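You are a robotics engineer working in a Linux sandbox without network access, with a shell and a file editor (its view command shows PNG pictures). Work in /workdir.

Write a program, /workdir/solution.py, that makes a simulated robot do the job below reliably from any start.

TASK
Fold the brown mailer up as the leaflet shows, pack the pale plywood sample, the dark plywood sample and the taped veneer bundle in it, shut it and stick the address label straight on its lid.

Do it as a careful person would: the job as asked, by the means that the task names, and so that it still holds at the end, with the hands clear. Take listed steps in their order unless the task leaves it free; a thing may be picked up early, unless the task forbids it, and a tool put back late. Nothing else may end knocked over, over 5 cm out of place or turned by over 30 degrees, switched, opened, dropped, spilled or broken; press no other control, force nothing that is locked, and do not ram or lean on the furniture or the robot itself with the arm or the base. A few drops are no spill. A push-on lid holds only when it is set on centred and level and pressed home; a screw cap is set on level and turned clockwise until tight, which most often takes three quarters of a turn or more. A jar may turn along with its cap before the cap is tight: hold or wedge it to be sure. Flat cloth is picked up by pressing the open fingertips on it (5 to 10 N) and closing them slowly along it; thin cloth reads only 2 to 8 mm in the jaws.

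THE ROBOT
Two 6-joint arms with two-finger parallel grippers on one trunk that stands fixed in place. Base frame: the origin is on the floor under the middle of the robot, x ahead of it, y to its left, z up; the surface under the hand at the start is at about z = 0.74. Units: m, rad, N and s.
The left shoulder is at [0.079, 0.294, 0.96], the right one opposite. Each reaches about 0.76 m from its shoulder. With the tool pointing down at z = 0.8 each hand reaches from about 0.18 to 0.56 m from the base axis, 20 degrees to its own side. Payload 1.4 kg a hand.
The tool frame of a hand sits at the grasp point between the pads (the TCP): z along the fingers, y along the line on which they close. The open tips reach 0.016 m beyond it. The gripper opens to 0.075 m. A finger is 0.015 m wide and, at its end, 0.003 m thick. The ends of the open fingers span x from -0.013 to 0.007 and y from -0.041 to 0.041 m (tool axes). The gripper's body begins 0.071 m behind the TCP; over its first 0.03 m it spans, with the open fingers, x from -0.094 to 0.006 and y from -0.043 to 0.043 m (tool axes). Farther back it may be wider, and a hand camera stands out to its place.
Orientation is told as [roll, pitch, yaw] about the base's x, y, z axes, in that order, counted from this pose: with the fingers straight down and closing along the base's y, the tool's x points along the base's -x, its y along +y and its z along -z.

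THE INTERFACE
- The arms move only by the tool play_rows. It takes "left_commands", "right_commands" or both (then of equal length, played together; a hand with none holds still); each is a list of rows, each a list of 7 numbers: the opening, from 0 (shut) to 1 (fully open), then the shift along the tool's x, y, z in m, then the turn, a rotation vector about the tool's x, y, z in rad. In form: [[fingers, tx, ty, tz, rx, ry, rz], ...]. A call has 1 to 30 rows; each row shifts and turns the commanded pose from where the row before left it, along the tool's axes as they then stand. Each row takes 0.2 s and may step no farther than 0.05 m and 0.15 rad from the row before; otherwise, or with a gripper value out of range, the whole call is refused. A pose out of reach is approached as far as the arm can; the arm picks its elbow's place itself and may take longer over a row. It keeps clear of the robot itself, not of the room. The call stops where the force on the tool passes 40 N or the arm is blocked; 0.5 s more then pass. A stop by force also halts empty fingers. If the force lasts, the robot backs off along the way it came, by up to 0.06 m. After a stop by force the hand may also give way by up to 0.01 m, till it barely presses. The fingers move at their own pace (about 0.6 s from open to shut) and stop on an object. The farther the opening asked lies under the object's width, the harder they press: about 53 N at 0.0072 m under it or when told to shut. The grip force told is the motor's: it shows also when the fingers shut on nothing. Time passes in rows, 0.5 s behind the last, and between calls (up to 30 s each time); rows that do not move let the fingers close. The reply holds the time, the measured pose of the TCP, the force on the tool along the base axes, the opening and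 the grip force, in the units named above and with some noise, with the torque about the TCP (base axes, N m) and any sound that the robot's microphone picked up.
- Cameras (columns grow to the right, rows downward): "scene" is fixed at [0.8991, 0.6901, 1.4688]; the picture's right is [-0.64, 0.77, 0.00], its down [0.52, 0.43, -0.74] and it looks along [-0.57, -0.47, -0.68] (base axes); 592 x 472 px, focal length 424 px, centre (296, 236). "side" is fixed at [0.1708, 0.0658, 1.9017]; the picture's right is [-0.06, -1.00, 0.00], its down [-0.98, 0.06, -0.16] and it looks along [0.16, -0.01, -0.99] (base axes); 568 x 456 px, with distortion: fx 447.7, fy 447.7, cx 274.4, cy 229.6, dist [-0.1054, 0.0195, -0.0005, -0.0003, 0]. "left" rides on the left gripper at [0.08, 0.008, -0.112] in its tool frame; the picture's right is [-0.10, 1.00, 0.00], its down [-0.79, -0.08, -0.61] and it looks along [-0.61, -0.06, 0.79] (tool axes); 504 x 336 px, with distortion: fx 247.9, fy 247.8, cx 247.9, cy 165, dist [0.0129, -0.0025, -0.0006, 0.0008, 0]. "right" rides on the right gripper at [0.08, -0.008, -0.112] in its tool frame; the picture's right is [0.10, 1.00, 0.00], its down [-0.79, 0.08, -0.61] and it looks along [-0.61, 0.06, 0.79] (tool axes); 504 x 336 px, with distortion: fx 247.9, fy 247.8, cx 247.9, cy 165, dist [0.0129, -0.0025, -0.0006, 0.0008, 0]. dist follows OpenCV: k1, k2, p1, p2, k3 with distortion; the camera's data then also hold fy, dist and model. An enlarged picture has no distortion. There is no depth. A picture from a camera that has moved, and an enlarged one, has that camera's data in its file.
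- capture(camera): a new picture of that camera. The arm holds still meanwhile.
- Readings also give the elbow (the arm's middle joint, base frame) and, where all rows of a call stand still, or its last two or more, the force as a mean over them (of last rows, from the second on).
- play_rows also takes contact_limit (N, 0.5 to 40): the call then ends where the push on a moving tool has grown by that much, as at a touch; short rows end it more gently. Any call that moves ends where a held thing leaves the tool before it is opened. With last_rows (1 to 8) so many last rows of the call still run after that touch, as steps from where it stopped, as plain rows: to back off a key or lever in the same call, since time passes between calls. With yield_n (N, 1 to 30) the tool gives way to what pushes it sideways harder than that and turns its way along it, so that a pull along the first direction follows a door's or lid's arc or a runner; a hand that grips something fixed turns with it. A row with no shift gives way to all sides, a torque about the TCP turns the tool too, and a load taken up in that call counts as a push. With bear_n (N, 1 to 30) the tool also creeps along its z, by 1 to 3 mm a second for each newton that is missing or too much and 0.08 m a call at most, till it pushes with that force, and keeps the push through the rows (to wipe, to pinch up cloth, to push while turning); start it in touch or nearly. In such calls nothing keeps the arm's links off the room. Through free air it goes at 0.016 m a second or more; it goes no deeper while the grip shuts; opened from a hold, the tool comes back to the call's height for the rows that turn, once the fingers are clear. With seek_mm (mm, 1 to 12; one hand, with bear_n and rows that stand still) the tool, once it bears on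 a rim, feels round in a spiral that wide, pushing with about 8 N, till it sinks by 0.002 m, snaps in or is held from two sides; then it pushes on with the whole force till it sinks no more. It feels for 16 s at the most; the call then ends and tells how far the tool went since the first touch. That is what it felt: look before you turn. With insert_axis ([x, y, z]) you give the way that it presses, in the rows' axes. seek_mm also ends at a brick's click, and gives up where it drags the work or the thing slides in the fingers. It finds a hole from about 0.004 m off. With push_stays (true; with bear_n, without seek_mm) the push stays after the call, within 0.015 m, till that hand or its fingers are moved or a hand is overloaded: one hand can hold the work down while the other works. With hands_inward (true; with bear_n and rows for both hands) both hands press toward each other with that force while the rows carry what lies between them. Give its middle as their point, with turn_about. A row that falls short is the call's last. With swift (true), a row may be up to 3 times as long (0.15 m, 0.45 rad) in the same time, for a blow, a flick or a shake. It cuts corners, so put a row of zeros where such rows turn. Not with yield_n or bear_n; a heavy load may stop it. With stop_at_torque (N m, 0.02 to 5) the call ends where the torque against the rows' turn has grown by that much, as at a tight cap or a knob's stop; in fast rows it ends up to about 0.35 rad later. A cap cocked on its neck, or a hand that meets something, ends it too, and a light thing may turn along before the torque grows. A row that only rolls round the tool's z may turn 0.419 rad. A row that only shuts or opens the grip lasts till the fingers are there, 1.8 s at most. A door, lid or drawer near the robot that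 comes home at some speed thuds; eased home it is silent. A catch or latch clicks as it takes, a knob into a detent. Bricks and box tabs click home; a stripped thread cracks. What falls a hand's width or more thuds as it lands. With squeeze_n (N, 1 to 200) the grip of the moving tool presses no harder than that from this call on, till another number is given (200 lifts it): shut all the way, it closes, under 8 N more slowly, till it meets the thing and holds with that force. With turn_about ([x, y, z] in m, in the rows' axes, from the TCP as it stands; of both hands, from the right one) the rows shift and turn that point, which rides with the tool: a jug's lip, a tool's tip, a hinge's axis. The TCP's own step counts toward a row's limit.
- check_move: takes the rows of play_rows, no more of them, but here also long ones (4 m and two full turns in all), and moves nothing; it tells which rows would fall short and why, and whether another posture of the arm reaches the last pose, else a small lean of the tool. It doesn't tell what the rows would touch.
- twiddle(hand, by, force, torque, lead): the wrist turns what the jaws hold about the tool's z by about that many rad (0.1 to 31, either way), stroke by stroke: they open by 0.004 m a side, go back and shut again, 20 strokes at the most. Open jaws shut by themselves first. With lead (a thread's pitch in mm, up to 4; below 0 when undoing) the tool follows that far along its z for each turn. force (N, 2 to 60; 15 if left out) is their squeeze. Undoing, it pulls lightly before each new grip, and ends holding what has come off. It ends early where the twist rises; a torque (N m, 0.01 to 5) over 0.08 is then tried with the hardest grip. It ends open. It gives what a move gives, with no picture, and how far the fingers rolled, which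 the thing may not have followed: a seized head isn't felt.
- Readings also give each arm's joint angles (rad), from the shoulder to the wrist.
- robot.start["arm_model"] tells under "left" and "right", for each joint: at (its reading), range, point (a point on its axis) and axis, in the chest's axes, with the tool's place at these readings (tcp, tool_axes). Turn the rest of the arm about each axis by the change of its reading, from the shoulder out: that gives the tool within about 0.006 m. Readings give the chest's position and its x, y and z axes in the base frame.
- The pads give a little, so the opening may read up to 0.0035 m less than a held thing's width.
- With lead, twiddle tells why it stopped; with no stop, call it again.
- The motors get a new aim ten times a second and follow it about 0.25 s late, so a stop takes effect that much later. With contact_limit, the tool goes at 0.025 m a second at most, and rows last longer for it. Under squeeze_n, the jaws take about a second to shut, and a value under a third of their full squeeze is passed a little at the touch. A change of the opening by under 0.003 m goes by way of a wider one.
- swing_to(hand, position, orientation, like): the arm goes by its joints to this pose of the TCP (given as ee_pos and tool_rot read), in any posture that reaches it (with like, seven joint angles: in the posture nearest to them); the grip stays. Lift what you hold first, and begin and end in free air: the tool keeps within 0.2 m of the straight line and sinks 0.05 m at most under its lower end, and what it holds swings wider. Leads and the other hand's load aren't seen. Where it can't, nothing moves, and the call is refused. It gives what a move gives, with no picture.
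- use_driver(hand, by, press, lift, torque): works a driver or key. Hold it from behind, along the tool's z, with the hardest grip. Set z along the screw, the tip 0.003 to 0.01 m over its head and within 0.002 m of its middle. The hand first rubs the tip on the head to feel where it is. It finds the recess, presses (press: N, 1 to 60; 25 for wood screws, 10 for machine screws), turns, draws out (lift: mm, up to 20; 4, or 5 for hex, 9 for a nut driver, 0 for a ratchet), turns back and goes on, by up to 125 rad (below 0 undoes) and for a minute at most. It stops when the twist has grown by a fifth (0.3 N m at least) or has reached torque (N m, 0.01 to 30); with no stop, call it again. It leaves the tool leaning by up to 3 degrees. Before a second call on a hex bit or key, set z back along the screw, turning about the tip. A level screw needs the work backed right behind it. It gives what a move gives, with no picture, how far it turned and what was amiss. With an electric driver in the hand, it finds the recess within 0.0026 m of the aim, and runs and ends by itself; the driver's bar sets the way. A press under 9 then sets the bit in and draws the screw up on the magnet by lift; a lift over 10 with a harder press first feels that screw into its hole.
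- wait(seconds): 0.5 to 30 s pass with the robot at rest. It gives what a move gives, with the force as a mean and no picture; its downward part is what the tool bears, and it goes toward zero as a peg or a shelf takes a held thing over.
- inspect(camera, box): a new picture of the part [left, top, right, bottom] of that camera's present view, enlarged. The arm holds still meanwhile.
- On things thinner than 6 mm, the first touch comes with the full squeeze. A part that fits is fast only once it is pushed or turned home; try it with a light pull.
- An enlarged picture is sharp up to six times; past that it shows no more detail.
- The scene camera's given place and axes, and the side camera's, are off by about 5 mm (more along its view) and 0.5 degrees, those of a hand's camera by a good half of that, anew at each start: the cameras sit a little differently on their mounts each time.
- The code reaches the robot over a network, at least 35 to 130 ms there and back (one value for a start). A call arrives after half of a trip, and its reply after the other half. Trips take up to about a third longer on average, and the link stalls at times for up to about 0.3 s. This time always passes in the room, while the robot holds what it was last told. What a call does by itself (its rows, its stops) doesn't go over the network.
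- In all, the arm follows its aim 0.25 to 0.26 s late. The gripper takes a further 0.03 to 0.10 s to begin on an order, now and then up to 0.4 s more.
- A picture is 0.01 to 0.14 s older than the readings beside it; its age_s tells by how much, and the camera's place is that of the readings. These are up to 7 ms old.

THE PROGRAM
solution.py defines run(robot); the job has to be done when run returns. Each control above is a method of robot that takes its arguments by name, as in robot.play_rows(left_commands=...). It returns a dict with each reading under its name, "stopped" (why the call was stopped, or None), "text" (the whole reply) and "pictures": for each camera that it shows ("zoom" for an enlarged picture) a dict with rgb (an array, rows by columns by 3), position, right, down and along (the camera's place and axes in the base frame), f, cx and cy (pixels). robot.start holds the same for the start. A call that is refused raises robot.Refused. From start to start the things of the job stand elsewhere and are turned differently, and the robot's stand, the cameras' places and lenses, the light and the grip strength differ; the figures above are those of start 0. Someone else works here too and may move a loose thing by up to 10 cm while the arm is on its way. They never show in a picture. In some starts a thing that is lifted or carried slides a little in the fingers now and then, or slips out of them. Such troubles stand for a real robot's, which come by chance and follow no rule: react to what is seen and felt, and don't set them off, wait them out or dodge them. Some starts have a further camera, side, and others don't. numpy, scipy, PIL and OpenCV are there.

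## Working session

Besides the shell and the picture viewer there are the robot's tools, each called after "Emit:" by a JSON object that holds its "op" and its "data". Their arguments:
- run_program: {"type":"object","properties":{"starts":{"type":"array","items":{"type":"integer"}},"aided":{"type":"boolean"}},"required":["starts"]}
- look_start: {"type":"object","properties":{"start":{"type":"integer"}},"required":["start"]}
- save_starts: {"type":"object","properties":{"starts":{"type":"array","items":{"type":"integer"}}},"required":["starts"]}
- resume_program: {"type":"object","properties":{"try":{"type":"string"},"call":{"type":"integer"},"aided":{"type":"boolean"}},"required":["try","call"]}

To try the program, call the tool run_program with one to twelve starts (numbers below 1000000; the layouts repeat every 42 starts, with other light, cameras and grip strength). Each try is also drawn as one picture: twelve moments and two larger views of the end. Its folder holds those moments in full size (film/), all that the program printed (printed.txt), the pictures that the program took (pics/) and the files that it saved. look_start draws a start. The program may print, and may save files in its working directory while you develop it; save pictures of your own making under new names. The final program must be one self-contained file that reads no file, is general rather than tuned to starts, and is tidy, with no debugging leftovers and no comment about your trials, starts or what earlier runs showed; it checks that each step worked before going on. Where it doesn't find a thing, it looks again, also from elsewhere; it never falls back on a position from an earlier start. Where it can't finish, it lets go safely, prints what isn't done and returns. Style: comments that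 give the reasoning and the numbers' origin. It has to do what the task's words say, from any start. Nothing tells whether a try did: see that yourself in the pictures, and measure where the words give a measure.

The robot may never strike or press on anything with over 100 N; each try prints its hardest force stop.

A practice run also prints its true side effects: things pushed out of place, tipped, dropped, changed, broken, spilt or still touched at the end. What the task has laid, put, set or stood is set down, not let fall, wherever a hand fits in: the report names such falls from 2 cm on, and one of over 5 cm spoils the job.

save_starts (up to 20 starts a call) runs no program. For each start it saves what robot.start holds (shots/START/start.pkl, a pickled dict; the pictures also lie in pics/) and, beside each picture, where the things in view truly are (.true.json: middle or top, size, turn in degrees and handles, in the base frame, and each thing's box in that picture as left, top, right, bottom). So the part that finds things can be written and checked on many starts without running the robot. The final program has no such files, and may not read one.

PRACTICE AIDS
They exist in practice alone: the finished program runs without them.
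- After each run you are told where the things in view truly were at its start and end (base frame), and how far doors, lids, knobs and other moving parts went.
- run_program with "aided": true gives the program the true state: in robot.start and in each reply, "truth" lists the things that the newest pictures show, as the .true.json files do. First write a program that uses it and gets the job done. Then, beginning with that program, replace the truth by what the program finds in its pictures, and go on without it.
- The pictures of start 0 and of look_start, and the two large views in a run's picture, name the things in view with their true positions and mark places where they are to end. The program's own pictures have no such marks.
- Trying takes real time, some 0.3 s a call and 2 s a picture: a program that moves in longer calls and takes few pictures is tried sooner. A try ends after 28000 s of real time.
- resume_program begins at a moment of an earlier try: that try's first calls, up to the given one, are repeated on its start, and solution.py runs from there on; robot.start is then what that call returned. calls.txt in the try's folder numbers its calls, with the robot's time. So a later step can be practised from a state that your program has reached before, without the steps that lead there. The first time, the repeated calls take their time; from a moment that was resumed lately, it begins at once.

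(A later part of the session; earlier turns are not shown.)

Emit:
{"op": "run_program", "data": {"starts": [290,291,292,293,319,320,322,323,325,327,328,270], "aided": true}}

```text
start 290: the program ran to its end; ended at 525 s after 300 calls; force stops 0; side effects: none; picture: runs/071_start290/film.png
truly, at the start (base frame, m): brown mailer middle [0.398, -0.119, 0.741], turned -22.0 degrees; pale plywood sample middle [0.291, 0.197, 0.749], turned -165.0 degrees; brown mailer inside top [0.399, -0.115, 0.743], turned -22.0 degrees; dark plywood sample middle [0.462, 0.261, 0.749], turned -63.0 degrees; taped veneer bundle middle [0.296, -0.363, 0.749], turned 57.0 degrees; address label middle [0.458, -0.38, 0.815], turned -111.0 degrees; brown mailer left back ear middle [0.314, 0.014, 0.741], turned to 0.0 degrees (shut 90.0, open 0.0); brown mailer left wall top middle [0.24, -0.055, 0.741], turned to 0.0 degrees (shut 90.0, open 0.0); brown mailer front wall middle [0.363, -0.205, 0.741], turned to 0.0 degrees (shut 90.0, open 0.0); brown mailer left inner wall middle [0.208, -0.042, 0.741], turned to 0.0 degrees (shut 90.0, open 0.0); brown mailer left outer wall middle [0.273, -0.068, 0.741], turned to 0.0 degrees (shut 90.0, open 0.0); brown mailer left lid wing middle [0.36, 0.096, 0.741], turned to 0.0 degrees (shut 90.0, open 0.0); brown mailer right front ear middle [0.482, -0.251, 0.741], turned to -0.0 degrees (shut 90.0, open 0.0); label feeder middle [0.494, -0.393, 0.777], turned -111.0 degrees; brown mailer left front ear middle [0.245, -0.156, 0.741], turned to -0.0 degrees (shut 90.0, open 0.0); brown mailer back wall middle [0.433, -0.032, 0.741], turned to -0.0 degrees (shut 90.0, open 0.0)
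truly, at the end (base frame, m): brown mailer middle [0.425, -0.165, 0.781], turned -104.0 degrees; pale plywood sample middle [0.379, 0.328, 0.749], turned -180.0 degrees; brown mailer inside top [0.429, -0.166, 0.783], turned -104.0 degrees; dark plywood sample middle [0.379, 0.446, 0.749], turned 0.0 degrees; taped veneer bundle middle [0.32, -0.468, 0.749], turned 60.0 degrees; address label middle [0.458, -0.38, 0.815], turned -111.0 degrees; brown mailer right front ear middle [0.306, -0.264, 0.809], turned to -0.2 degrees (shut 90.0, open 0.0); brown mailer right inner wall middle [0.377, -0.358, 0.829], turned to 0.5 degrees (shut 90.0, open 0.0); brown mailer right wall top middle [0.385, -0.326, 0.82], turned to 0.3 degrees (shut 90.0, open 0.0); brown mailer right outer wall middle [0.393, -0.293, 0.812], turned to 0.7 degrees (shut 90.0, open 0.0); brown mailer front wall middle [0.335, -0.143, 0.781], turned to -0.9 degrees (shut 90.0, open 0.0); brown mailer right back ear middle [0.484, -0.308, 0.811], turned to 4.9 degrees (shut 90.0, open 0.0); brown mailer back wall middle [0.516, -0.188, 0.78], turned to -1.8 degrees (shut 90.0, open 0.0); label feeder middle [0.494, -0.393, 0.777], turned -111.0 degrees; brown mailer right lid wing middle [0.578, -0.32, 0.802], turned to 0.3 degrees (shut 90.0, open 0.0); brown mailer left front ear middle [0.366, -0.023, 0.753], turned to 0.8 degrees (shut 90.0, open 0.0)
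truly, parts that move: brown mailer left back ear turns from 90 (shut) to 0 (open) degrees: 0 at the start, 0 to 13.5 on the way, 1 at the end; brown mailer left wall top turns from 90 (shut) to 0 (open) degrees: 0 at the start, 0 to 2.6 on the way, 2.6 at the end; brown mailer front wall turns from 90 (shut) to 0 (open) degrees: 0 at the start, -1.1 to 13.8 on the way, -0.9 at the end; brown mailer left inner wall turns from 90 (shut) to 0 (open) degrees: 0 at the start, 0 to 1.1 on the way, 1 at the end; brown mailer left outer wall turns from 90 (shut) to 0 (open) degrees: 0 at the start, -1.8 to 10.9 on the way, 3.5 at the end; brown mailer left lid wing turns from 90 (shut) to 0 (open) degrees: 0 at the start, 0 to 0 on the way, 0 at the end; brown mailer right front ear turns from 90 (shut) to 0 (open) degrees: -0 at the start, -2.4 to 9.4 on the way, -0.2 at the end; brown mailer left front ear turns from 90 (shut) to 0 (open) degrees: -0 at the start, -0 to 0.8 on the way, 0.8 at the end

start 291: the program ran to its end; ended at 1067 s after 615 calls; force stops 0; side effects: none; picture: runs/071_start291/film.png
truly, at the start (base frame, m): brown mailer middle [0.461, -0.016, 0.741], turned -127.0 degrees; pale plywood sample middle [0.386, 0.362, 0.749], turned 89.0 degrees; brown mailer inside top [0.465, -0.018, 0.743], turned -127.0 degrees; dark plywood sample middle [0.608, 0.298, 0.749], turned 158.0 degrees; taped veneer bundle middle [0.37, -0.4, 0.749], turned 21.0 degrees; address label middle [0.594, -0.389, 0.815], turned -123.0 degrees; brown mailer right inner wall middle [0.339, -0.179, 0.741], turned to 0.0 degrees (shut 90.0, open 0.0); brown mailer right wall top middle [0.359, -0.152, 0.741], turned to 0.0 degrees (shut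 90.0, open 0.0); brown mailer right outer wall middle [0.38, -0.124, 0.741], turned to 0.0 degrees (shut 90.0, open 0.0); brown mailer front wall middle [0.387, 0.04, 0.741], turned to 0.0 degrees (shut 90.0, open 0.0); brown mailer right back ear middle [0.458, -0.173, 0.741], turned to 0.0 degrees (shut 90.0, open 0.0); brown mailer right front ear middle [0.312, -0.063, 0.741], turned to -0.0 degrees (shut 90.0, open 0.0); brown mailer left front ear middle [0.465, 0.141, 0.741], turned to -0.0 degrees (shut 90.0, open 0.0); brown mailer right lid wing middle [0.54, -0.22, 0.741], turned to 0.0 degrees (shut 90.0, open 0.0); brown mailer left outer wall middle [0.543, 0.092, 0.741], turned to 0.0 degrees (shut 90.0, open 0.0); brown mailer back wall middle [0.536, -0.072, 0.741], turned to -0.0 degrees (shut 90.0, open 0.0)
truly, at the end (base frame, m): brown mailer middle [0.412, 0.047, 0.741], turned -109.0 degrees; pale plywood sample middle [0.428, 0.071, 0.752], turned -20.0 degrees; brown mailer inside top [0.416, 0.046, 0.743], turned -109.0 degrees; dark plywood sample middle [0.421, 0.042, 0.77], turned 159.0 degrees; taped veneer bundle middle [0.408, 0.012, 0.752], turned -17.0 degrees; address label middle [0.594, -0.389, 0.815], turned -123.0 degrees; brown mailer tuck flap middle [0.402, 0.051, 0.914], turned to 61.2 degrees (shut 90.0, open 0.0); brown mailer left lid wing middle [0.461, 0.122, 0.849], turned to 102.9 degrees (shut 90.0, open 0.0); brown mailer left wall top middle [0.445, 0.142, 0.805], turned to 80.7 degrees (shut 90.0, open 0.0); brown mailer left front ear middle [0.412, 0.153, 0.773], turned to 89.5 degrees (shut 90.0, open 0.0); brown mailer right lid wing middle [0.405, -0.043, 0.849], turned to 100.9 degrees (shut 90.0, open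 0.0); brown mailer right wall top middle [0.38, -0.048, 0.805], turned to 78.6 degrees (shut 90.0, open 0.0); brown mailer left outer wall middle [0.446, 0.145, 0.773], turned to 89.6 degrees (shut 90.0, open 0.0); brown mailer left inner wall middle [0.443, 0.139, 0.775], turned to 98.5 degrees (shut 90.0, open 0.0); brown mailer front wall middle [0.353, 0.067, 0.773], turned to 88.1 degrees (shut 90.0, open 0.0); brown mailer lid middle [0.453, 0.034, 0.858], turned to 31.6 degrees (shut 90.0, open 0.0)
truly, parts that move: brown mailer right inner wall turns from 90 (shut) to 0 (open) degrees: 0 at the start, 0 to 110.7 on the way, 100.7 at the end; brown mailer right wall top turns from 90 (shut) to 0 (open) degrees: 0 at the start, 0 to 87.9 on the way, 78.6 at the end; brown mailer right outer wall turns from 90 (shut) to 0 (open) degrees: 0 at the start, 0 to 90.4 on the way, 89.6 at the end; brown mailer front wall turns from 90 (shut) to 0 (open) degrees: 0 at the start, 0 to 144.8 on the way, 88.1 at the end; brown mailer right back ear turns from 90 (shut) to 0 (open) degrees: 0 at the start, 0 to 140.6 on the way, 89.5 at the end; brown mailer right front ear turns from 90 (shut) to 0 (open) degrees: -0 at the start, -23.4 to 143.6 on the way, 89.5 at the end; brown mailer left front ear turns from 90 (shut) to 0 (open) degrees: -0 at the start, -23.4 to 145.4 on the way, 89.5 at the end; brown mailer right lid wing turns from 90 (shut) to 0 (open) degrees: 0 at the start, 0 to 168.9 on the way, 100.9 at the end

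start 292: the program ran to its end; ended at 1455 s after 813 calls; force stops 0; side effects: none; picture: runs/071_start292/film.png
truly, at the start (base frame, m): brown mailer middle [0.327, 0.081, 0.741], turned -78.0 degrees; pale plywood sample middle [0.358, 0.541, 0.749], turned 92.0 degrees; brown mailer inside top [0.331, 0.082, 0.743], turned -78.0 degrees; dark plywood sample middle [0.473, 0.36, 0.749], turned 101.0 degrees; taped veneer bundle middle [0.621, -0.062, 0.749], turned 174.0 degrees; address label middle [0.385, -0.252, 0.815], turned -86.0 degrees; brown mailer right front ear middle [0.264, -0.062, 0.741], turned to -0.0 degrees (shut 90.0, open 0.0); brown mailer right outer wall middle [0.355, -0.051, 0.741], turned to 0.0 degrees (shut 90.0, open 0.0); brown mailer front wall middle [0.236, 0.062, 0.741], turned to 0.0 degrees (shut 90.0, open 0.0); brown mailer right wall top middle [0.362, -0.085, 0.741], turned to 0.0 degrees (shut 90.0, open 0.0); brown mailer right inner wall middle [0.37, -0.118, 0.741], turned to 0.0 degrees (shut 90.0, open 0.0); brown mailer right back ear middle [0.443, -0.024, 0.741], turned to 0.0 degrees (shut 90.0, open 0.0); brown mailer back wall middle [0.418, 0.101, 0.741], turned to -0.0 degrees (shut 90.0, open 0.0); brown mailer left front ear middle [0.21, 0.187, 0.741], turned to -0.0 degrees (shut 90.0, open 0.0); label feeder middle [0.422, -0.249, 0.777], turned -86.0 degrees; brown mailer left outer wall middle [0.298, 0.213, 0.741], turned to 0.0 degrees (shut 90.0, open 0.0)
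truly, at the end (base frame, m): brown mailer middle [0.408, 0.031, 0.741], turned -73.0 degrees; pale plywood sample middle [0.419, 0.002, 0.752], turned 18.0 degrees; brown mailer inside top [0.411, 0.033, 0.743], turned -73.0 degrees; dark plywood sample middle [0.397, 0.06, 0.752], turned 18.0 degrees; taped veneer bundle middle [0.41, 0.032, 0.77], turned -161.0 degrees; address label middle [0.42, 0.014, 0.804], turned -74.0 degrees; brown mailer left wall top middle [0.378, 0.127, 0.805], turned to 81.1 degrees (shut 90.0, open 0.0); label feeder middle [0.423, -0.249, 0.777], turned -86.0 degrees; brown mailer left front ear middle [0.344, 0.116, 0.773], turned to 89.5 degrees (shut 90.0, open 0.0); brown mailer left outer wall middle [0.377, 0.13, 0.773], turned to 89.6 degrees (shut 90.0, open 0.0); brown mailer left inner wall middle [0.379, 0.123, 0.775], turned to 98.1 degrees (shut 90.0, open 0.0); brown mailer left lid wing middle [0.389, 0.118, 0.779], turned to 98.9 degrees (shut 90.0, open 0.0); brown mailer left back ear middle [0.414, 0.138, 0.774], turned to 89.5 degrees (shut 90.0, open 0.0); brown mailer right wall top middle [0.438, -0.064, 0.805], turned to 82.2 degrees (shut 90.0, open 0.0); brown mailer right front ear middle [0.404, -0.075, 0.773], turned to 89.5 degrees (shut 90.0, open 0.0); brown mailer lid middle [0.416, 0.034, 0.802], turned to 98.4 degrees (shut 90.0, open 0.0)
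truly, parts that move: brown mailer right front ear turns from 90 (shut) to 0 (open) degrees: -0 at the start, -14.9 to 142.2 on the way, 89.5 at the end; brown mailer right outer wall turns from 90 (shut) to 0 (open) degrees: 0 at the start, -0.1 to 90.4 on the way, 89.6 at the end; brown mailer front wall turns from 90 (shut) to 0 (open) degrees: 0 at the start, 0 to 142 on the way, 88.1 at the end; brown mailer right wall top turns from 90 (shut) to 0 (open) degrees: 0 at the start, -0.7 to 88.8 on the way, 82.2 at the end; brown mailer right inner wall turns from 90 (shut) to 0 (open) degrees: 0 at the start, -0.5 to 110.7 on the way, 97.1 at the end; brown mailer right back ear turns from 90 (shut) to 0 (open) degrees: 0 at the start, -0.3 to 146.1 on the way, 89.6 at the end; brown mailer back wall turns from 90 (shut) to 0 (open) degrees: -0 at the start, -0.1 to 88.8 on the way, 83.8 at the end; brown mailer left front ear turns from 90 (shut) to 0 (open) degrees: -0 at the start, -14.9 to 141.4 on the way, 89.5 at the end

start 293: the program ran to its end; ended at 1345 s after 751 calls; force stops 0; side effects: none; picture: runs/071_start293/film.png
truly, at the start (base frame, m): brown mailer middle [0.462, -0.021, 0.741], turned -88.0 degrees; pale plywood sample middle [0.571, 0.234, 0.749], turned 124.0 degrees; brown mailer inside top [0.466, -0.02, 0.743], turned -88.0 degrees; dark plywood sample middle [0.401, 0.331, 0.749], turned 1.0 degrees; taped veneer bundle middle [0.371, -0.337, 0.749], turned 48.0 degrees; address label middle [0.66, -0.33, 0.815], turned -74.0 degrees; brown mailer left front ear middle [0.367, 0.104, 0.741], turned to -0.0 degrees (shut 90.0, open 0.0); brown mailer right front ear middle [0.374, -0.15, 0.741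], turned to -0.0 degrees (shut 90.0, open 0.0); brown mailer right wall top middle [0.467, -0.19, 0.741], turned to 0.0 degrees (shut 90.0, open 0.0); brown mailer right inner wall middle [0.468, -0.225, 0.741], turned to 0.0 degrees (shut 90.0, open 0.0); brown mailer right outer wall middle [0.466, -0.155, 0.741], turned to 0.0 degrees (shut 90.0, open 0.0); brown mailer left outer wall middle [0.458, 0.114, 0.741], turned to 0.0 degrees (shut 90.0, open 0.0); brown mailer left wall top middle [0.457, 0.149, 0.741], turned to 0.0 degrees (shut 90.0, open 0.0); brown mailer left inner wall middle [0.456, 0.184, 0.741], turned to 0.0 degrees (shut 90.0, open 0.0); brown mailer front wall middle [0.369, -0.023, 0.741], turned to 0.0 degrees (shut 90.0, open 0.0); brown mailer right back ear middle [0.557, -0.145, 0.741], turned to 0.0 degrees (shut 90.0, open 0.0)
truly, at the end (base frame, m): brown mailer middle [0.529, -0.004, 0.741], turned -97.0 degrees; pale plywood sample middle [0.529, -0.003, 0.77], turned 171.0 degrees; brown mailer inside top [0.532, -0.004, 0.743], turned -97.0 degrees; dark plywood sample middle [0.532, 0.031, 0.752], turned -7.0 degrees; taped veneer bundle middle [0.523, -0.035, 0.752], turned -8.0 degrees; address label middle [0.66, -0.33, 0.815], turned -74.0 degrees; brown mailer right lid wing middle [0.53, -0.091, 0.836], turned to 102.7 degrees (shut 90.0, open 0.0); brown mailer right wall top middle [0.517, -0.103, 0.805], turned to 78.4 degrees (shut 90.0, open 0.0); brown mailer right front ear middle [0.482, -0.099, 0.773], turned to 89.5 degrees (shut 90.0, open 0.0); brown mailer tuck flap middle [0.492, 0.001, 0.888], turned to 63.6 degrees (shut 90.0, open 0.0); brown mailer left front ear middle [0.506, 0.1, 0.773], turned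 to 89.5 degrees (shut 90.0, open 0.0); brown mailer left lid wing middle [0.55, 0.081, 0.836], turned to 102.6 degrees (shut 90.0, open 0.0); brown mailer right outer wall middle [0.516, -0.106, 0.773], turned to 89.6 degrees (shut 90.0, open 0.0); brown mailer left wall top middle [0.541, 0.096, 0.805], turned to 80.6 degrees (shut 90.0, open 0.0); brown mailer right inner wall middle [0.517, -0.099, 0.775], turned to 100.8 degrees (shut 90.0, open 0.0); brown mailer left outer wall middle [0.541, 0.099, 0.773], turned to 89.6 degrees (shut 90.0, open 0.0)
truly, parts that move: brown mailer left front ear turns from 90 (shut) to 0 (open) degrees: -0 at the start, -20 to 145.7 on the way, 89.5 at the end; brown mailer right front ear turns from 90 (shut) to 0 (open) degrees: -0 at the start, -20 to 137.2 on the way, 89.5 at the end; brown mailer right wall top turns from 90 (shut) to 0 (open) degrees: 0 at the start, -0.4 to 86.5 on the way, 78.4 at the end; brown mailer right inner wall turns from 90 (shut) to 0 (open) degrees: 0 at the start, -0.2 to 109.2 on the way, 100.8 at the end; brown mailer right outer wall turns from 90 (shut) to 0 (open) degrees: 0 at the start, 0 to 90.4 on the way, 89.6 at the end; brown mailer left outer wall turns from 90 (shut) to 0 (open) degrees: 0 at the start, -0.9 to 90.4 on the way, 89.6 at the end; brown mailer left wall top turns from 90 (shut) to 0 (open) degrees: 0 at the start, 0 to 98.1 on the way, 80.6 at the end; brown mailer left inner wall turns from 90 (shut) to 0 (open) degrees: 0 at the start, 0 to 109.9 on the way, 98.7 at the end

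start 319: the program ran to its end; ended at 832 s after 410 calls; force stops 0; side effects: none; picture: runs/071_start319/film.png
truly, at the start (base frame, m): brown mailer middle [0.266, 0.229, 0.741], turned -39.0 degrees; pale plywood sample middle [0.331, 0.592, 0.749], turned -117.0 degrees; brown mailer inside top [0.269, 0.233, 0.743], turned -39.0 degrees; dark plywood sample middle [0.196, 0.486, 0.749], turned -12.0 degrees; taped veneer bundle middle [0.218, -0.209, 0.749], turned 174.0 degrees; address label middle [0.502, -0.124, 0.815], turned -98.0 degrees; brown mailer right front ear middle [0.307, 0.078, 0.741], turned to -0.0 degrees (shut 90.0, open 0.0); brown mailer front wall middle [0.208, 0.158, 0.741], turned to 0.0 degrees (shut 90.0, open 0.0); brown mailer right outer wall middle [0.371, 0.144, 0.741], turned to 0.0 degrees (shut 90.0, open 0.0); brown mailer right wall top middle [0.398, 0.122, 0.741], turned to 0.0 degrees (shut 90.0, open 0.0); brown mailer right inner wall middle [0.425, 0.1, 0.741], turned to 0.0 degrees (shut 90.0, open 0.0); brown mailer left lid wing middle [0.294, 0.446, 0.741], turned to 0.0 degrees (shut 90.0, open 0.0); brown mailer back wall middle [0.325, 0.302, 0.741], turned to -0.0 degrees (shut 90.0, open 0.0); brown mailer left back ear middle [0.226, 0.381, 0.741], turned to 0.0 degrees (shut 90.0, open 0.0); brown mailer lid middle [0.383, 0.372, 0.741], turned to -0.0 degrees (shut 90.0, open 0.0); brown mailer tuck flap middle [0.438, 0.44, 0.741], turned to -0.0 degrees (shut 90.0, open 0.0)
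truly, at the end (base frame, m): brown mailer middle [0.32, 0.144, 0.763], turned -50.0 degrees; pale plywood sample middle [0.331, 0.592, 0.749], turned -117.0 degrees; brown mailer inside top [0.323, 0.147, 0.763], turned -50.0 degrees; dark plywood sample middle [0.196, 0.486, 0.749], turned -12.0 degrees; taped veneer bundle middle [0.357, -0.407, 0.749], turned 58.0 degrees; address label middle [0.502, -0.124, 0.815], turned -98.0 degrees; brown mailer left front ear middle [0.195, 0.205, 0.814], turned to -6.8 degrees (shut 90.0, open 0.0); brown mailer front wall middle [0.28, 0.11, 0.815], turned to 80.0 degrees (shut 90.0, open 0.0); brown mailer left back ear middle [0.321, 0.278, 0.769], turned to 88.4 degrees (shut 90.0, open 0.0); brown mailer left outer wall middle [0.232, 0.247, 0.763], turned to 0.3 degrees (shut 90.0, open 0.0); brown mailer left wall top middle [0.209, 0.273, 0.763], turned to 0.2 degrees (shut 90.0, open 0.0); brown mailer left inner wall middle [0.187, 0.3, 0.764], turned to 0.2 degrees (shut 90.0, open 0.0); brown mailer back wall middle [0.388, 0.202, 0.742], turned to 20.0 degrees (shut 90.0, open 0.0); brown mailer left lid wing middle [0.383, 0.35, 0.742], turned to 0.3 degrees (shut 90.0, open 0.0); brown mailer lid middle [0.457, 0.261, 0.742], turned to -0.0 degrees (shut 90.0, open 0.0); brown mailer right front ear middle [0.359, 0.011, 0.815], turned to -7.3 degrees (shut 90.0, open 0.0)
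truly, parts that move: brown mailer right front ear turns from 90 (shut) to 0 (open) degrees: -0 at the start, -20.6 to 0.1 on the way, -7.3 at the end; brown mailer front wall turns from 90 (shut) to 0 (open) degrees: 0 at the start, 0 to 143.8 on the way, 80 at the end; brown mailer right outer wall turns from 90 (shut) to 0 (open) degrees: 0 at the start, -0.5 to 6.4 on the way, 0.1 at the end; brown mailer right wall top turns from 90 (shut) to 0 (open) degrees: 0 at the start, 0 to 0.3 on the way, 0.3 at the end; brown mailer right inner wall turns from 90 (shut) to 0 (open) degrees: 0 at the start, 0 to 0.2 on the way, 0.2 at the end; brown mailer left lid wing turns from 90 (shut) to 0 (open) degrees: 0 at the start, 0 to 0.3 on the way, 0.3 at the end; brown mailer back wall turns from 90 (shut) to 0 (open) degrees: -0 at the start, -0.1 to 45.8 on the way, 20 at the end; brown mailer left back ear turns from 90 (shut) to 0 (open) degrees: 0 at the start, 0 to 149.2 on the way, 88.4 at the end

start 320: the program ran to its end; ended at 620 s after 328 calls; force stops 0; side effects: none; picture: runs/071_start320/film.png
truly, at the start (base frame, m): brown mailer middle [0.309, -0.035, 0.741], turned -75.0 degrees; pale plywood sample middle [0.278, 0.283, 0.749], turned 102.0 degrees; brown mailer inside top [0.312, -0.034, 0.743], turned -75.0 degrees; dark plywood sample middle [0.49, 0.361, 0.749], turned -178.0 degrees; taped veneer bundle middle [0.321, -0.379, 0.749], turned 32.0 degrees; address label middle [0.575, -0.262, 0.815], turned -92.0 degrees; brown mailer left outer wall middle [0.274, 0.096, 0.741], turned to 0.0 degrees (shut 90.0, open 0.0); brown mailer left wall top middle [0.265, 0.13, 0.741], turned to 0.0 degrees (shut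 90.0, open 0.0); brown mailer right front ear middle [0.252, -0.181, 0.741], turned to -0.0 degrees (shut 90.0, open 0.0); brown mailer left back ear middle [0.365, 0.112, 0.741], turned to 0.0 degrees (shut 90.0, open 0.0); brown mailer right outer wall middle [0.343, -0.165, 0.741], turned to 0.0 degrees (shut 90.0, open 0.0); brown mailer left inner wall middle [0.257, 0.163, 0.741], turned to 0.0 degrees (shut 90.0, open 0.0); brown mailer right wall top middle [0.352, -0.199, 0.741], turned to 0.0 degrees (shut 90.0, open 0.0); brown mailer right inner wall middle [0.36, -0.232, 0.741], turned to 0.0 degrees (shut 90.0, open 0.0); brown mailer left front ear middle [0.188, 0.065, 0.741], turned to -0.0 degrees (shut 90.0, open 0.0); brown mailer front wall middle [0.219, -0.058, 0.741], turned to 0.0 degrees (shut 90.0, open 0.0)
truly, at the end (base frame, m): brown mailer middle [0.35, 0.108, 0.742], turned -133.0 degrees; pale plywood sample middle [0.383, 0.47, 0.749], turned -180.0 degrees; brown mailer inside top [0.353, 0.105, 0.743], turned -133.0 degrees; dark plywood sample middle [0.285, 0.373, 0.749], turned -119.0 degrees; taped veneer bundle middle [0.321, -0.379, 0.749], turned 32.0 degrees; address label middle [0.575, -0.262, 0.815], turned -92.0 degrees; brown mailer front wall middle [0.304, 0.152, 0.773], turned to 85.2 degrees (shut 90.0, open 0.0); brown mailer left front ear middle [0.388, 0.247, 0.771], turned to -7.7 degrees (shut 90.0, open 0.0); brown mailer right front ear middle [0.214, 0.062, 0.771], turned to -7.7 degrees (shut 90.0, open 0.0); brown mailer left outer wall middle [0.443, 0.206, 0.742], turned to 0.0 degrees (shut 90.0, open 0.0); brown mailer left wall top middle [0.467, 0.232, 0.742], turned to 0.3 degrees (shut 90.0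, open 0.0); brown mailer right lid wing middle [0.406, -0.103, 0.742], turned to 0.3 degrees (shut 90.0, open 0.0); brown mailer left inner wall middle [0.49, 0.257, 0.742], turned to 0.0 degrees (shut 90.0, open 0.0); brown mailer right back ear middle [0.33, -0.048, 0.742], turned to 1.2 degrees (shut 90.0, open 0.0); brown mailer right inner wall middle [0.21, -0.041, 0.742], turned to -0.0 degrees (shut 90.0, open 0.0); brown mailer right wall top middle [0.234, -0.016, 0.742], turned to 0.0 degrees (shut 90.0, open 0.0)
truly, parts that move: brown mailer left outer wall turns from 90 (shut) to 0 (open) degrees: 0 at the start, 0 to 0.6 on the way, 0 at the end; brown mailer left wall top turns from 90 (shut) to 0 (open) degrees: 0 at the start, 0 to 0.4 on the way, 0.3 at the end; brown mailer right front ear turns from 90 (shut) to 0 (open) degrees: -0 at the start, -7.8 to 0.1 on the way, -7.7 at the end; brown mailer left back ear turns from 90 (shut) to 0 (open) degrees: 0 at the start, -0.1 to 12.1 on the way, 0.1 at the end; brown mailer right outer wall turns from 90 (shut) to 0 (open) degrees: 0 at the start, 0 to 0.2 on the way, 0.1 at the end; brown mailer left inner wall turns from 90 (shut) to 0 (open) degrees: 0 at the start, 0 to 0.1 on the way, 0 at the end; brown mailer right wall top turns from 90 (shut) to 0 (open) degrees: 0 at the start, 0 to 0.1 on the way, 0 at the end; brown mailer right inner wall turns from 90 (shut) to 0 (open) degrees: 0 at the start, 0 to 0 on the way, -0 at the end

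start 322: the program ran to its end; ended at 1237 s after 680 calls; force stops 0; side effects: none; picture: runs/071_start322/film.png
truly, at the start (base frame, m): brown mailer middle [0.438, 0.194, 0.741], turned -93.0 degrees; pale plywood sample middle [0.326, 0.511, 0.749], turned -67.0 degrees; brown mailer inside top [0.442, 0.194, 0.743], turned -93.0 degrees; dark plywood sample middle [0.652, 0.427, 0.749], turned 8.0 degrees; taped veneer bundle middle [0.468, -0.326, 0.749], turned -120.0 degrees; address label middle [0.581, -0.182, 0.815], turned -60.0 degrees; brown mailer left front ear middle [0.352, 0.325, 0.741], turned to -0.0 degrees (shut 90.0, open 0.0); brown mailer front wall middle [0.345, 0.198, 0.741], turned to 0.0 degrees (shut 90.0, open 0.0); brown mailer left outer wall middle [0.444, 0.329, 0.741], turned to 0.0 degrees (shut 90.0, open 0.0); brown mailer left wall top middle [0.446, 0.364, 0.741], turned to 0.0 degrees (shut 90.0, open 0.0); brown mailer right front ear middle [0.341, 0.071, 0.741], turned to -0.0 degrees (shut 90.0, open 0.0); brown mailer left inner wall middle [0.447, 0.398, 0.741], turned to 0.0 degrees (shut 90.0, open 0.0); brown mailer left back ear middle [0.535, 0.317, 0.741], turned to 0.0 degrees (shut 90.0, open 0.0); brown mailer right outer wall middle [0.432, 0.059, 0.741], turned to 0.0 degrees (shut 90.0, open 0.0); brown mailer back wall middle [0.531, 0.19, 0.741], turned to -0.0 degrees (shut 90.0, open 0.0); brown mailer right wall top middle [0.43, 0.024, 0.741], turned to 0.0 degrees (shut 90.0, open 0.0)
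truly, at the end (base frame, m): brown mailer middle [0.403, 0.085, 0.741], turned -106.0 degrees; pale plywood sample middle [0.419, 0.11, 0.752], turned 162.0 degrees; brown mailer inside top [0.406, 0.084, 0.743], turned -106.0 degrees; dark plywood sample middle [0.414, 0.081, 0.77], turned -16.0 degrees; taped veneer bundle middle [0.402, 0.05, 0.752], turned 164.0 degrees; address label middle [0.581, -0.182, 0.815], turned -60.0 degrees; brown mailer tuck flap middle [0.397, 0.087, 0.916], turned to 65.0 degrees (shut 90.0, open 0.0); brown mailer left lid wing middle [0.45, 0.164, 0.851], turned to 96.8 degrees (shut 90.0, open 0.0); brown mailer left wall top middle [0.431, 0.181, 0.805], turned to 80.4 degrees (shut 90.0, open 0.0); brown mailer left front ear middle [0.397, 0.191, 0.773], turned to 89.5 degrees (shut 90.0, open 0.0); brown mailer lid middle [0.446, 0.072, 0.859], turned to 28.9 degrees (shut 90.0, open 0.0); brown mailer front wall middle [0.342, 0.102, 0.773], turned to 88.0 degrees (shut 90.0, open 0.0); brown mailer left inner wall middle [0.429, 0.178, 0.775], turned to 98.8 degrees (shut 90.0, open 0.0); brown mailer left outer wall middle [0.431, 0.184, 0.773], turned to 89.6 degrees (shut 90.0, open 0.0); brown mailer right lid wing middle [0.401, -0.005, 0.852], turned to 102.8 degrees (shut 90.0, open 0.0); brown mailer left back ear middle [0.466, 0.171, 0.774], turned to 89.5 degrees (shut 90.0, open 0.0)
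truly, parts that move: brown mailer left front ear turns from 90 (shut) to 0 (open) degrees: -0 at the start, -1 to 144.8 on the way, 89.5 at the end; brown mailer front wall turns from 90 (shut) to 0 (open) degrees: 0 at the start, 0 to 141.4 on the way, 88 at the end; brown mailer left outer wall turns from 90 (shut) to 0 (open) degrees: 0 at the start, 0 to 90.4 on the way, 89.6 at the end; brown mailer left wall top turns from 90 (shut) to 0 (open) degrees: 0 at the start, -0.3 to 94.4 on the way, 80.4 at the end; brown mailer right front ear turns from 90 (shut) to 0 (open) degrees: -0 at the start, -13.5 to 148.5 on the way, 89.5 at the end; brown mailer left inner wall turns from 90 (shut) to 0 (open) degrees: 0 at the start, -0.2 to 109.3 on the way, 98.8 at the end; brown mailer left back ear turns from 90 (shut) to 0 (open) degrees: 0 at the start, 0 to 146.4 on the way, 89.5 at the end; brown mailer right outer wall turns from 90 (shut) to 0 (open) degrees: 0 at the start, -0.5 to 90.4 on the way, 89.6 at the end

start 323: the program ran to its end; ended at 370 s after 200 calls; force stops 0; side effects: none; picture: runs/071_start323/film.png
truly, at the start (base frame, m): brown mailer middle [0.262, 0.095, 0.741], turned -110.0 degrees; pale plywood sample middle [0.288, 0.401, 0.749], turned -74.0 degrees; brown mailer inside top [0.266, 0.094, 0.743], turned -110.0 degrees; dark plywood sample middle [0.466, 0.379, 0.749], turned 120.0 degrees; taped veneer bundle middle [0.237, -0.254, 0.749], turned -91.0 degrees; address label middle [0.322, -0.273, 0.815], turned -112.0 degrees; brown mailer left wall top middle [0.319, 0.255, 0.741], turned to 0.0 degrees (shut 90.0, open 0.0); brown mailer left outer wall middle [0.307, 0.222, 0.741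], turned to 0.0 degrees (shut 90.0, open 0.0); brown mailer right back ear middle [0.306, -0.056, 0.741], turned to 0.0 degrees (shut 90.0, open 0.0); brown mailer left inner wall middle [0.331, 0.287, 0.741], turned to 0.0 degrees (shut 90.0, open 0.0); brown mailer right outer wall middle [0.217, -0.032, 0.741], turned to 0.0 degrees (shut 90.0, open 0.0); brown mailer right wall top middle [0.205, -0.065, 0.741], turned to 0.0 degrees (shut 90.0, open 0.0); brown mailer left front ear middle [0.218, 0.246, 0.741], turned to -0.0 degrees (shut 90.0, open 0.0); brown mailer left back ear middle [0.391, 0.184, 0.741], turned to 0.0 degrees (shut 90.0, open 0.0); brown mailer right inner wall middle [0.193, -0.097, 0.741], turned to 0.0 degrees (shut 90.0, open 0.0); brown mailer back wall middle [0.35, 0.064, 0.741], turned to -0.0 degrees (shut 90.0, open 0.0)
truly, at the end (base frame, m): brown mailer middle [0.394, 0.078, 0.742], turned -117.0 degrees; pale plywood sample middle [0.359, 0.488, 0.749], turned 1.0 degrees; brown mailer inside top [0.398, 0.076, 0.743], turned -117.0 degrees; dark plywood sample middle [0.495, 0.487, 0.749], turned 120.0 degrees; taped veneer bundle middle [0.237, -0.254, 0.749], turned -91.0 degrees; address label middle [0.322, -0.273, 0.815], turned -112.0 degrees; label feeder middle [0.358, -0.287, 0.777], turned -112.0 degrees; brown mailer left front ear middle [0.37, 0.233, 0.742], turned to 0.0 degrees (shut 90.0, open 0.0); brown mailer front wall middle [0.311, 0.119, 0.742], turned to 1.0 degrees (shut 90.0, open 0.0); brown mailer right inner wall middle [0.302, -0.105, 0.742], turned to -0.0 degrees (shut 90.0, open 0.0); brown mailer left outer wall middle [0.455, 0.198, 0.742], turned to -0.0 degrees (shut 90.0, open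 0.0); brown mailer right wall top middle [0.318, -0.074, 0.742], turned to 0.0 degrees (shut 90.0, open 0.0); brown mailer left wall top middle [0.471, 0.229, 0.742], turned to 0.7 degrees (shut 90.0, open 0.0); brown mailer left inner wall middle [0.486, 0.26, 0.742], turned to 0.5 degrees (shut 90.0, open 0.0); brown mailer right outer wall middle [0.333, -0.043, 0.742], turned to 0.2 degrees (shut 90.0, open 0.0); brown mailer right back ear middle [0.419, -0.078, 0.742], turned to 0.0 degrees (shut 90.0, open 0.0)
truly, parts that move: brown mailer left wall top turns from 90 (shut) to 0 (open) degrees: 0 at the start, 0 to 0.7 on the way, 0.7 at the end; brown mailer left outer wall turns from 90 (shut) to 0 (open) degrees: 0 at the start, -1.5 to 0.1 on the way, -0 at the end; brown mailer right back ear turns from 90 (shut) to 0 (open) degrees: 0 at the start, 0 to 1.4 on the way, 0 at the end; brown mailer left inner wall turns from 90 (shut) to 0 (open) degrees: 0 at the start, 0 to 0.5 on the way, 0.5 at the end; brown mailer right outer wall turns from 90 (shut) to 0 (open) degrees: 0 at the start, 0 to 0.2 on the way, 0.2 at the end; brown mailer right wall top turns from 90 (shut) to 0 (open) degrees: 0 at the start, 0 to 0 on the way, 0 at the end; brown mailer left front ear turns from 90 (shut) to 0 (open) degrees: -0 at the start, -0 to -0 on the way, 0 at the end; brown mailer left back ear turns from 90 (shut) to 0 (open) degrees: 0 at the start, -0.1 to 16.3 on the way, 0.1 at the end

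start 325: the program ran to its end; ended at 961 s after 496 calls; force stops 0; side effects: none; picture: runs/071_start325/film.png
truly, at the start (base frame, m): brown mailer middle [0.429, -0.107, 0.741], turned 30.0 degrees; pale plywood sample middle [0.576, 0.291, 0.749], turned 19.0 degrees; brown mailer inside top [0.427, -0.104, 0.743], turned 30.0 degrees; dark plywood sample middle [0.434, 0.364, 0.749], turned -161.0 degrees; taped veneer bundle middle [0.237, -0.396, 0.749], turned 115.0 degrees; address label middle [0.458, -0.35, 0.815], turned -90.0 degrees; brown mailer tuck flap middle [0.292, 0.128, 0.741], turned to -0.0 degrees (shut 90.0, open 0.0); brown mailer lid middle [0.336, 0.052, 0.741], turned to -0.0 degrees (shut 90.0, open 0.0); brown mailer right lid wing middle [0.435, 0.111, 0.741], turned to 0.0 degrees (shut 90.0, open 0.0); brown mailer left lid wing middle [0.236, -0.005, 0.741], turned to 0.0 degrees (shut 90.0, open 0.0); brown mailer back wall middle [0.382, -0.027, 0.741], turned to -0.0 degrees (shut 90.0, open 0.0); brown mailer left outer wall middle [0.312, -0.175, 0.741], turned to 0.0 degrees (shut 90.0, open 0.0); brown mailer left wall top middle [0.282, -0.193, 0.741], turned to 0.0 degrees (shut 90.0, open 0.0); brown mailer left inner wall middle [0.253, -0.21, 0.741], turned to 0.0 degrees (shut 90.0, open 0.0); brown mailer left back ear middle [0.273, -0.092, 0.741], turned to 0.0 degrees (shut 90.0, open 0.0); brown mailer right back ear middle [0.493, 0.036, 0.741], turned to 0.0 degrees (shut 90.0, open 0.0)
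truly, at the end (base frame, m): brown mailer middle [0.375, 0.027, 0.741], turned -104.0 degrees; pale plywood sample middle [0.374, 0.465, 0.749], turned 1.0 degrees; brown mailer inside top [0.379, 0.026, 0.743], turned -104.0 degrees; dark plywood sample middle [0.273, 0.361, 0.749], turned -120.0 degrees; taped veneer bundle middle [0.237, -0.396, 0.749], turned 115.0 degrees; address label middle [0.458, -0.35, 0.815], turned -90.0 degrees; brown mailer left front ear middle [0.365, 0.135, 0.773], turned to 83.0 degrees (shut 90.0, open 0.0); brown mailer right inner wall middle [0.326, -0.172, 0.742], turned to -0.0 degrees (shut 90.0, open 0.0); brown mailer left inner wall middle [0.423, 0.219, 0.762], turned to -0.2 degrees (shut 90.0, open 0.0); brown mailer right wall top middle [0.334, -0.138, 0.742], turned to -0.0 degrees (shut 90.0, open 0.0); brown mailer left wall top middle [0.416, 0.191, 0.743], turned to 32.4 degrees (shut 90.0, open 0.0); brown mailer right front ear middle [0.315, -0.066, 0.773], turned to 80.4 degrees (shut 90.0, open 0.0); brown mailer left outer wall middle [0.408, 0.158, 0.742], turned to 0.0 degrees (shut 90.0, open 0.0); brown mailer right back ear middle [0.417, -0.089, 0.782], turned to 86.2 degrees (shut 90.0, open 0.0); brown mailer right outer wall middle [0.343, -0.104, 0.742], turned to 0.4 degrees (shut 90.0, open 0.0); brown mailer right lid wing middle [0.502, -0.124, 0.818], turned to 0.3 degrees (shut 90.0, open 0.0)
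truly, parts that move: brown mailer tuck flap turns from 90 (shut) to 0 (open) degrees: -0 at the start, -0 to -0 on the way, -0 at the end; brown mailer lid turns from 90 (shut) to 0 (open) degrees: -0 at the start, -0.3 to 0.2 on the way, -0.2 at the end; brown mailer right lid wing turns from 90 (shut) to 0 (open) degrees: 0 at the start, 0 to 0.3 on the way, 0.3 at the end; brown mailer left lid wing turns from 90 (shut) to 0 (open) degrees: 0 at the start, 0 to 1 on the way, 0.7 at the end; brown mailer back wall turns from 90 (shut) to 0 (open) degrees: -0 at the start, -0.1 to 83.5 on the way, 38.2 at the end; brown mailer left outer wall turns from 90 (shut) to 0 (open) degrees: 0 at the start, -0.3 to 14.3 on the way, 0 at the end; brown mailer left wall top turns from 90 (shut) to 0 (open) degrees: 0 at the start, 0 to 61 on the way, 32.4 at the end; brown mailer left inner wall turns from 90 (shut) to 0 (open) degrees: 0 at the start, -0.3 to 14.2 on the way, -0.2 at the end

start 327: the program ran to its end; ended at 1156 s after 648 calls; force stops 0; side effects: none; picture: runs/071_start327/film.png
truly, at the start (base frame, m): brown mailer middle [0.448, -0.004, 0.741], turned -111.0 degrees; pale plywood sample middle [0.435, 0.232, 0.749], turned 64.0 degrees; brown mailer inside top [0.452, -0.005, 0.743], turned -111.0 degrees; dark plywood sample middle [0.637, 0.325, 0.749], turned -10.0 degrees; taped veneer bundle middle [0.499, -0.497, 0.749], turned 51.0 degrees; address label middle [0.698, -0.405, 0.815], turned -107.0 degrees; brown mailer front wall middle [0.361, 0.029, 0.741], turned to 0.0 degrees (shut 90.0, open 0.0); brown mailer left front ear middle [0.407, 0.148, 0.741], turned to -0.0 degrees (shut 90.0, open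 0.0); brown mailer left outer wall middle [0.495, 0.123, 0.741], turned to 0.0 degrees (shut 90.0, open 0.0); brown mailer right front ear middle [0.317, -0.09, 0.741], turned to -0.0 degrees (shut 90.0, open 0.0); brown mailer left wall top middle [0.508, 0.155, 0.741], turned to 0.0 degrees (shut 90.0, open 0.0); brown mailer left inner wall middle [0.52, 0.188, 0.741], turned to 0.0 degrees (shut 90.0, open 0.0); brown mailer right outer wall middle [0.4, -0.13, 0.741], turned to 0.0 degrees (shut 90.0, open 0.0); brown mailer back wall middle [0.535, -0.036, 0.741], turned to -0.0 degrees (shut 90.0, open 0.0); brown mailer left back ear middle [0.578, 0.083, 0.741], turned to 0.0 degrees (shut 90.0, open 0.0); brown mailer right wall top middle [0.388, -0.163, 0.741], turned to 0.0 degrees (shut 90.0, open 0.0)
truly, at the end (base frame, m): brown mailer middle [0.435, 0.028, 0.741], turned -108.0 degrees; pale plywood sample middle [0.443, 0.021, 0.77], turned -18.0 degrees; brown mailer inside top [0.439, 0.026, 0.743], turned -108.0 degrees; dark plywood sample middle [0.451, 0.056, 0.752], turned -19.0 degrees; taped veneer bundle middle [0.431, -0.005, 0.752], turned -17.0 degrees; address label middle [0.698, -0.405, 0.815], turned -107.0 degrees; brown mailer tuck flap middle [0.425, 0.031, 0.914], turned to 63.0 degrees (shut 90.0, open 0.0); brown mailer right lid wing middle [0.427, -0.066, 0.85], turned to 91.5 degrees (shut 90.0, open 0.0); brown mailer left lid wing middle [0.483, 0.103, 0.85], turned to 103.0 degrees (shut 90.0, open 0.0); brown mailer left wall top middle [0.466, 0.123, 0.805], turned to 88.1 degrees (shut 90.0, open 0.0); brown mailer left front ear middle [0.433, 0.134, 0.773], turned to 89.5 degrees (shut 90.0, open 0.0); brown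 mailer right wall top middle [0.404, -0.068, 0.805], turned to 79.6 degrees (shut 90.0, open 0.0); brown mailer left outer wall middle [0.467, 0.126, 0.773], turned to 89.5 degrees (shut 90.0, open 0.0); brown mailer left inner wall middle [0.465, 0.119, 0.774], turned to 91.3 degrees (shut 90.0, open 0.0); brown mailer front wall middle [0.376, 0.047, 0.773], turned to 87.9 degrees (shut 90.0, open 0.0); brown mailer right outer wall middle [0.403, -0.071, 0.773], turned to 89.6 degrees (shut 90.0, open 0.0)
truly, parts that move: brown mailer front wall turns from 90 (shut) to 0 (open) degrees: 0 at the start, 0 to 142.6 on the way, 87.9 at the end; brown mailer left front ear turns from 90 (shut) to 0 (open) degrees: -0 at the start, -17.5 to 144.9 on the way, 89.5 at the end; brown mailer left outer wall turns from 90 (shut) to 0 (open) degrees: 0 at the start, 0 to 90.4 on the way, 89.5 at the end; brown mailer right front ear turns from 90 (shut) to 0 (open) degrees: -0 at the start, -17.5 to 145.8 on the way, 89.5 at the end; brown mailer left wall top turns from 90 (shut) to 0 (open) degrees: 0 at the start, 0 to 97.9 on the way, 88.1 at the end; brown mailer left inner wall turns from 90 (shut) to 0 (open) degrees: 0 at the start, 0 to 104 on the way, 91.3 at the end; brown mailer right outer wall turns from 90 (shut) to 0 (open) degrees: 0 at the start, 0 to 90.4 on the way, 89.6 at the end; brown mailer back wall turns from 90 (shut) to 0 (open) degrees: -0 at the start, -0.1 to 91.2 on the way, 84.2 at the end

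start 328: the program ran to its end; ended at 1473 s after 823 calls; force stops 2, the hardest at 40 N; side effects: none; picture: runs/071_start328/film.png
truly, at the start (base frame, m): brown mailer middle [0.357, -0.035, 0.741], turned -83.0 degrees; pale plywood sample middle [0.359, 0.307, 0.749], turned -39.0 degrees; brown mailer inside top [0.361, -0.035, 0.743], turned -83.0 degrees; dark plywood sample middle [0.562, 0.408, 0.749], turned 16.0 degrees; taped veneer bundle middle [0.282, -0.348, 0.749], turned -132.0 degrees; address label middle [0.428, -0.327, 0.815], turned -82.0 degrees; brown mailer right outer wall middle [0.375, -0.169, 0.741], turned to 0.0 degrees (shut 90.0, open 0.0); brown mailer left outer wall middle [0.34, 0.098, 0.741], turned to 0.0 degrees (shut 90.0, open 0.0); brown mailer left wall top middle [0.335, 0.133, 0.741], turned to 0.0 degrees (shut 90.0, open 0.0); brown mailer right wall top middle [0.379, -0.204, 0.741], turned to 0.0 degrees (shut 90.0, open 0.0); brown mailer left inner wall middle [0.331, 0.167, 0.741], turned to 0.0 degrees (shut 90.0, open 0.0); brown mailer left front ear middle [0.25, 0.079, 0.741], turned to -0.0 degrees (shut 90.0, open 0.0); brown mailer right front ear middle [0.283, -0.174, 0.741], turned to -0.0 degrees (shut 90.0, open 0.0); brown mailer right inner wall middle [0.383, -0.238, 0.741], turned to 0.0 degrees (shut 90.0, open 0.0); brown mailer right back ear middle [0.464, -0.15, 0.741], turned to 0.0 degrees (shut 90.0, open 0.0); brown mailer left back ear middle [0.432, 0.103, 0.741], turned to 0.0 degrees (shut 90.0, open 0.0)
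truly, at the end (base frame, m): brown mailer middle [0.443, 0.052, 0.741], turned -107.0 degrees; pale plywood sample middle [0.452, 0.079, 0.752], turned -18.0 degrees; brown mailer inside top [0.447, 0.051, 0.743], turned -107.0 degrees; dark plywood sample middle [0.436, 0.02, 0.752], turned -16.0 degrees; taped veneer bundle middle [0.447, 0.05, 0.77], turned 157.0 degrees; address label middle [0.445, 0.03, 0.804], turned -107.0 degrees; brown mailer left wall top middle [0.472, 0.148, 0.805], turned to 79.6 degrees (shut 90.0, open 0.0); brown mailer left front ear middle [0.439, 0.158, 0.773], turned to 89.5 degrees (shut 90.0, open 0.0); label feeder middle [0.466, -0.321, 0.777], turned -82.0 degrees; brown mailer front wall middle [0.383, 0.071, 0.773], turned to 88.2 degrees (shut 90.0, open 0.0); brown mailer left inner wall middle [0.471, 0.144, 0.775], turned to 99.6 degrees (shut 90.0, open 0.0); brown mailer left outer wall middle [0.473, 0.151, 0.773], turned to 89.6 degrees (shut 90.0, open 0.0); brown mailer tuck flap middle [0.39, 0.069, 0.772], turned to 80.1 degrees (shut 90.0, open 0.0); brown mailer right wall top middle [0.413, -0.043, 0.805], turned to 78.7 degrees (shut 90.0, open 0.0); brown mailer left lid wing middle [0.476, 0.133, 0.779], turned to 102.9 degrees (shut 90.0, open 0.0); brown mailer lid middle [0.451, 0.05, 0.802], turned to 98.6 degrees (shut 90.0, open 0.0)
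truly, parts that move: brown mailer right outer wall turns from 90 (shut) to 0 (open) degrees: 0 at the start, 0 to 90.4 on the way, 89.6 at the end; brown mailer left outer wall turns from 90 (shut) to 0 (open) degrees: 0 at the start, 0 to 90.4 on the way, 89.6 at the end; brown mailer left wall top turns from 90 (shut) to 0 (open) degrees: 0 at the start, 0 to 89.7 on the way, 79.6 at the end; brown mailer right wall top turns from 90 (shut) to 0 (open) degrees: 0 at the start, -1.1 to 88.8 on the way, 78.7 at the end; brown mailer left inner wall turns from 90 (shut) to 0 (open) degrees: 0 at the start, 0 to 108.9 on the way, 99.6 at the end; brown mailer left front ear turns from 90 (shut) to 0 (open) degrees: -0 at the start, -15.6 to 140.6 on the way, 89.5 at the end; brown mailer right front ear turns from 90 (shut) to 0 (open) degrees: -0 at the start, -15.6 to 142.5 on the way, 89.5 at the end; brown mailer right inner wall turns from 90 (shut) to 0 (open) degrees: 0 at the start, -0.9 to 110.9 on the way, 100.6 at the end

start 270: the program ran to its end; ended at 1268 s after 686 calls; force stops 0; side effects: none; picture: runs/071_start270/film.png
truly, at the start (base frame, m): brown mailer middle [0.462, 0.066, 0.741], turned -137.0 degrees; pale plywood sample middle [0.341, 0.29, 0.749], turned 161.0 degrees; brown mailer inside top [0.465, 0.063, 0.743], turned -137.0 degrees; dark plywood sample middle [0.512, 0.42, 0.749], turned 102.0 degrees; taped veneer bundle middle [0.358, -0.394, 0.749], turned 90.0 degrees; address label middle [0.451, -0.346, 0.815], turned -86.0 degrees; brown mailer right front ear middle [0.306, 0.047, 0.741], turned to -0.0 degrees (shut 90.0, open 0.0); brown mailer front wall middle [0.399, 0.134, 0.741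], turned to 0.0 degrees (shut 90.0, open 0.0); label feeder middle [0.489, -0.344, 0.777], turned -86.0 degrees; brown mailer right outer wall middle [0.363, -0.026, 0.741], turned to 0.0 degrees (shut 90.0, open 0.0); brown mailer right wall top middle [0.338, -0.05, 0.741], turned to 0.0 degrees (shut 90.0, open 0.0); brown mailer left front ear middle [0.493, 0.22, 0.741], turned to -0.0 degrees (shut 90.0, open 0.0); brown mailer right inner wall middle [0.312, -0.073, 0.741], turned to 0.0 degrees (shut 90.0, open 0.0); brown mailer left outer wall middle [0.561, 0.158, 0.741], turned to 0.0 degrees (shut 90.0, open 0.0); brown mailer right back ear middle [0.431, -0.088, 0.741], turned to 0.0 degrees (shut 90.0, open 0.0); brown mailer back wall middle [0.526, -0.002, 0.741], turned to -0.0 degrees (shut 90.0, open 0.0)
truly, at the end (base frame, m): brown mailer middle [0.404, 0.102, 0.741], turned -92.0 degrees; pale plywood sample middle [0.404, 0.13, 0.752], turned 178.0 degrees; brown mailer inside top [0.408, 0.102, 0.743], turned -92.0 degrees; dark plywood sample middle [0.409, 0.072, 0.752], turned -2.0 degrees; taped veneer bundle middle [0.41, 0.036, 0.764], turned -2.0 degrees; address label middle [0.409, 0.081, 0.803], turned -92.0 degrees; brown mailer left wall top middle [0.407, 0.203, 0.805], turned to 80.8 degrees (shut 90.0, open 0.0); brown mailer left front ear middle [0.372, 0.204, 0.773], turned to 89.5 degrees (shut 90.0, open 0.0); brown mailer left outer wall middle [0.408, 0.206, 0.773], turned to 89.6 degrees (shut 90.0, open 0.0); brown mailer left inner wall middle [0.407, 0.199, 0.775], turned to 98.5 degrees (shut 90.0, open 0.0); brown mailer left lid wing middle [0.416, 0.19, 0.779], turned to 100.6 degrees (shut 90.0, open 0.0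); brown mailer front wall middle [0.342, 0.104, 0.773], turned to 87.9 degrees (shut 90.0, open 0.0); brown mailer lid middle [0.413, 0.102, 0.802], turned to 98.5 degrees (shut 90.0, open 0.0); brown mailer tuck flap middle [0.349, 0.104, 0.772], turned to 80.2 degrees (shut 90.0, open 0.0); brown mailer left back ear middle [0.445, 0.201, 0.775], turned to 89.7 degrees (shut 90.0, open 0.0); label feeder middle [0.489, -0.344, 0.777], turned -86.0 degrees
truly, parts that move: brown mailer right front ear turns from 90 (shut) to 0 (open) degrees: -0 at the start, -19.7 to 143.5 on the way, 89.5 at the end; brown mailer front wall turns from 90 (shut) to 0 (open) degrees: 0 at the start, 0 to 143.4 on the way, 87.9 at the end; brown mailer right outer wall turns from 90 (shut) to 0 (open) degrees: 0 at the start, 0 to 90.4 on the way, 89.6 at the end; brown mailer right wall top turns from 90 (shut) to 0 (open) degrees: 0 at the start, 0 to 88.7 on the way, 79 at the end; brown mailer left front ear turns from 90 (shut) to 0 (open) degrees: -0 at the start, -19.7 to 147 on the way, 89.5 at the end; brown mailer right inner wall turns from 90 (shut) to 0 (open) degrees: 0 at the start, 0 to 111.4 on the way, 100.2 at the end; brown mailer left outer wall turns from 90 (shut) to 0 (open) degrees: 0 at the start, -1 to 90.4 on the way, 89.6 at the end; brown mailer right back ear turns from 90 (shut) to 0 (open) degrees: 0 at the start, 0 to 149.3 on the way, 89.5 at the end
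```

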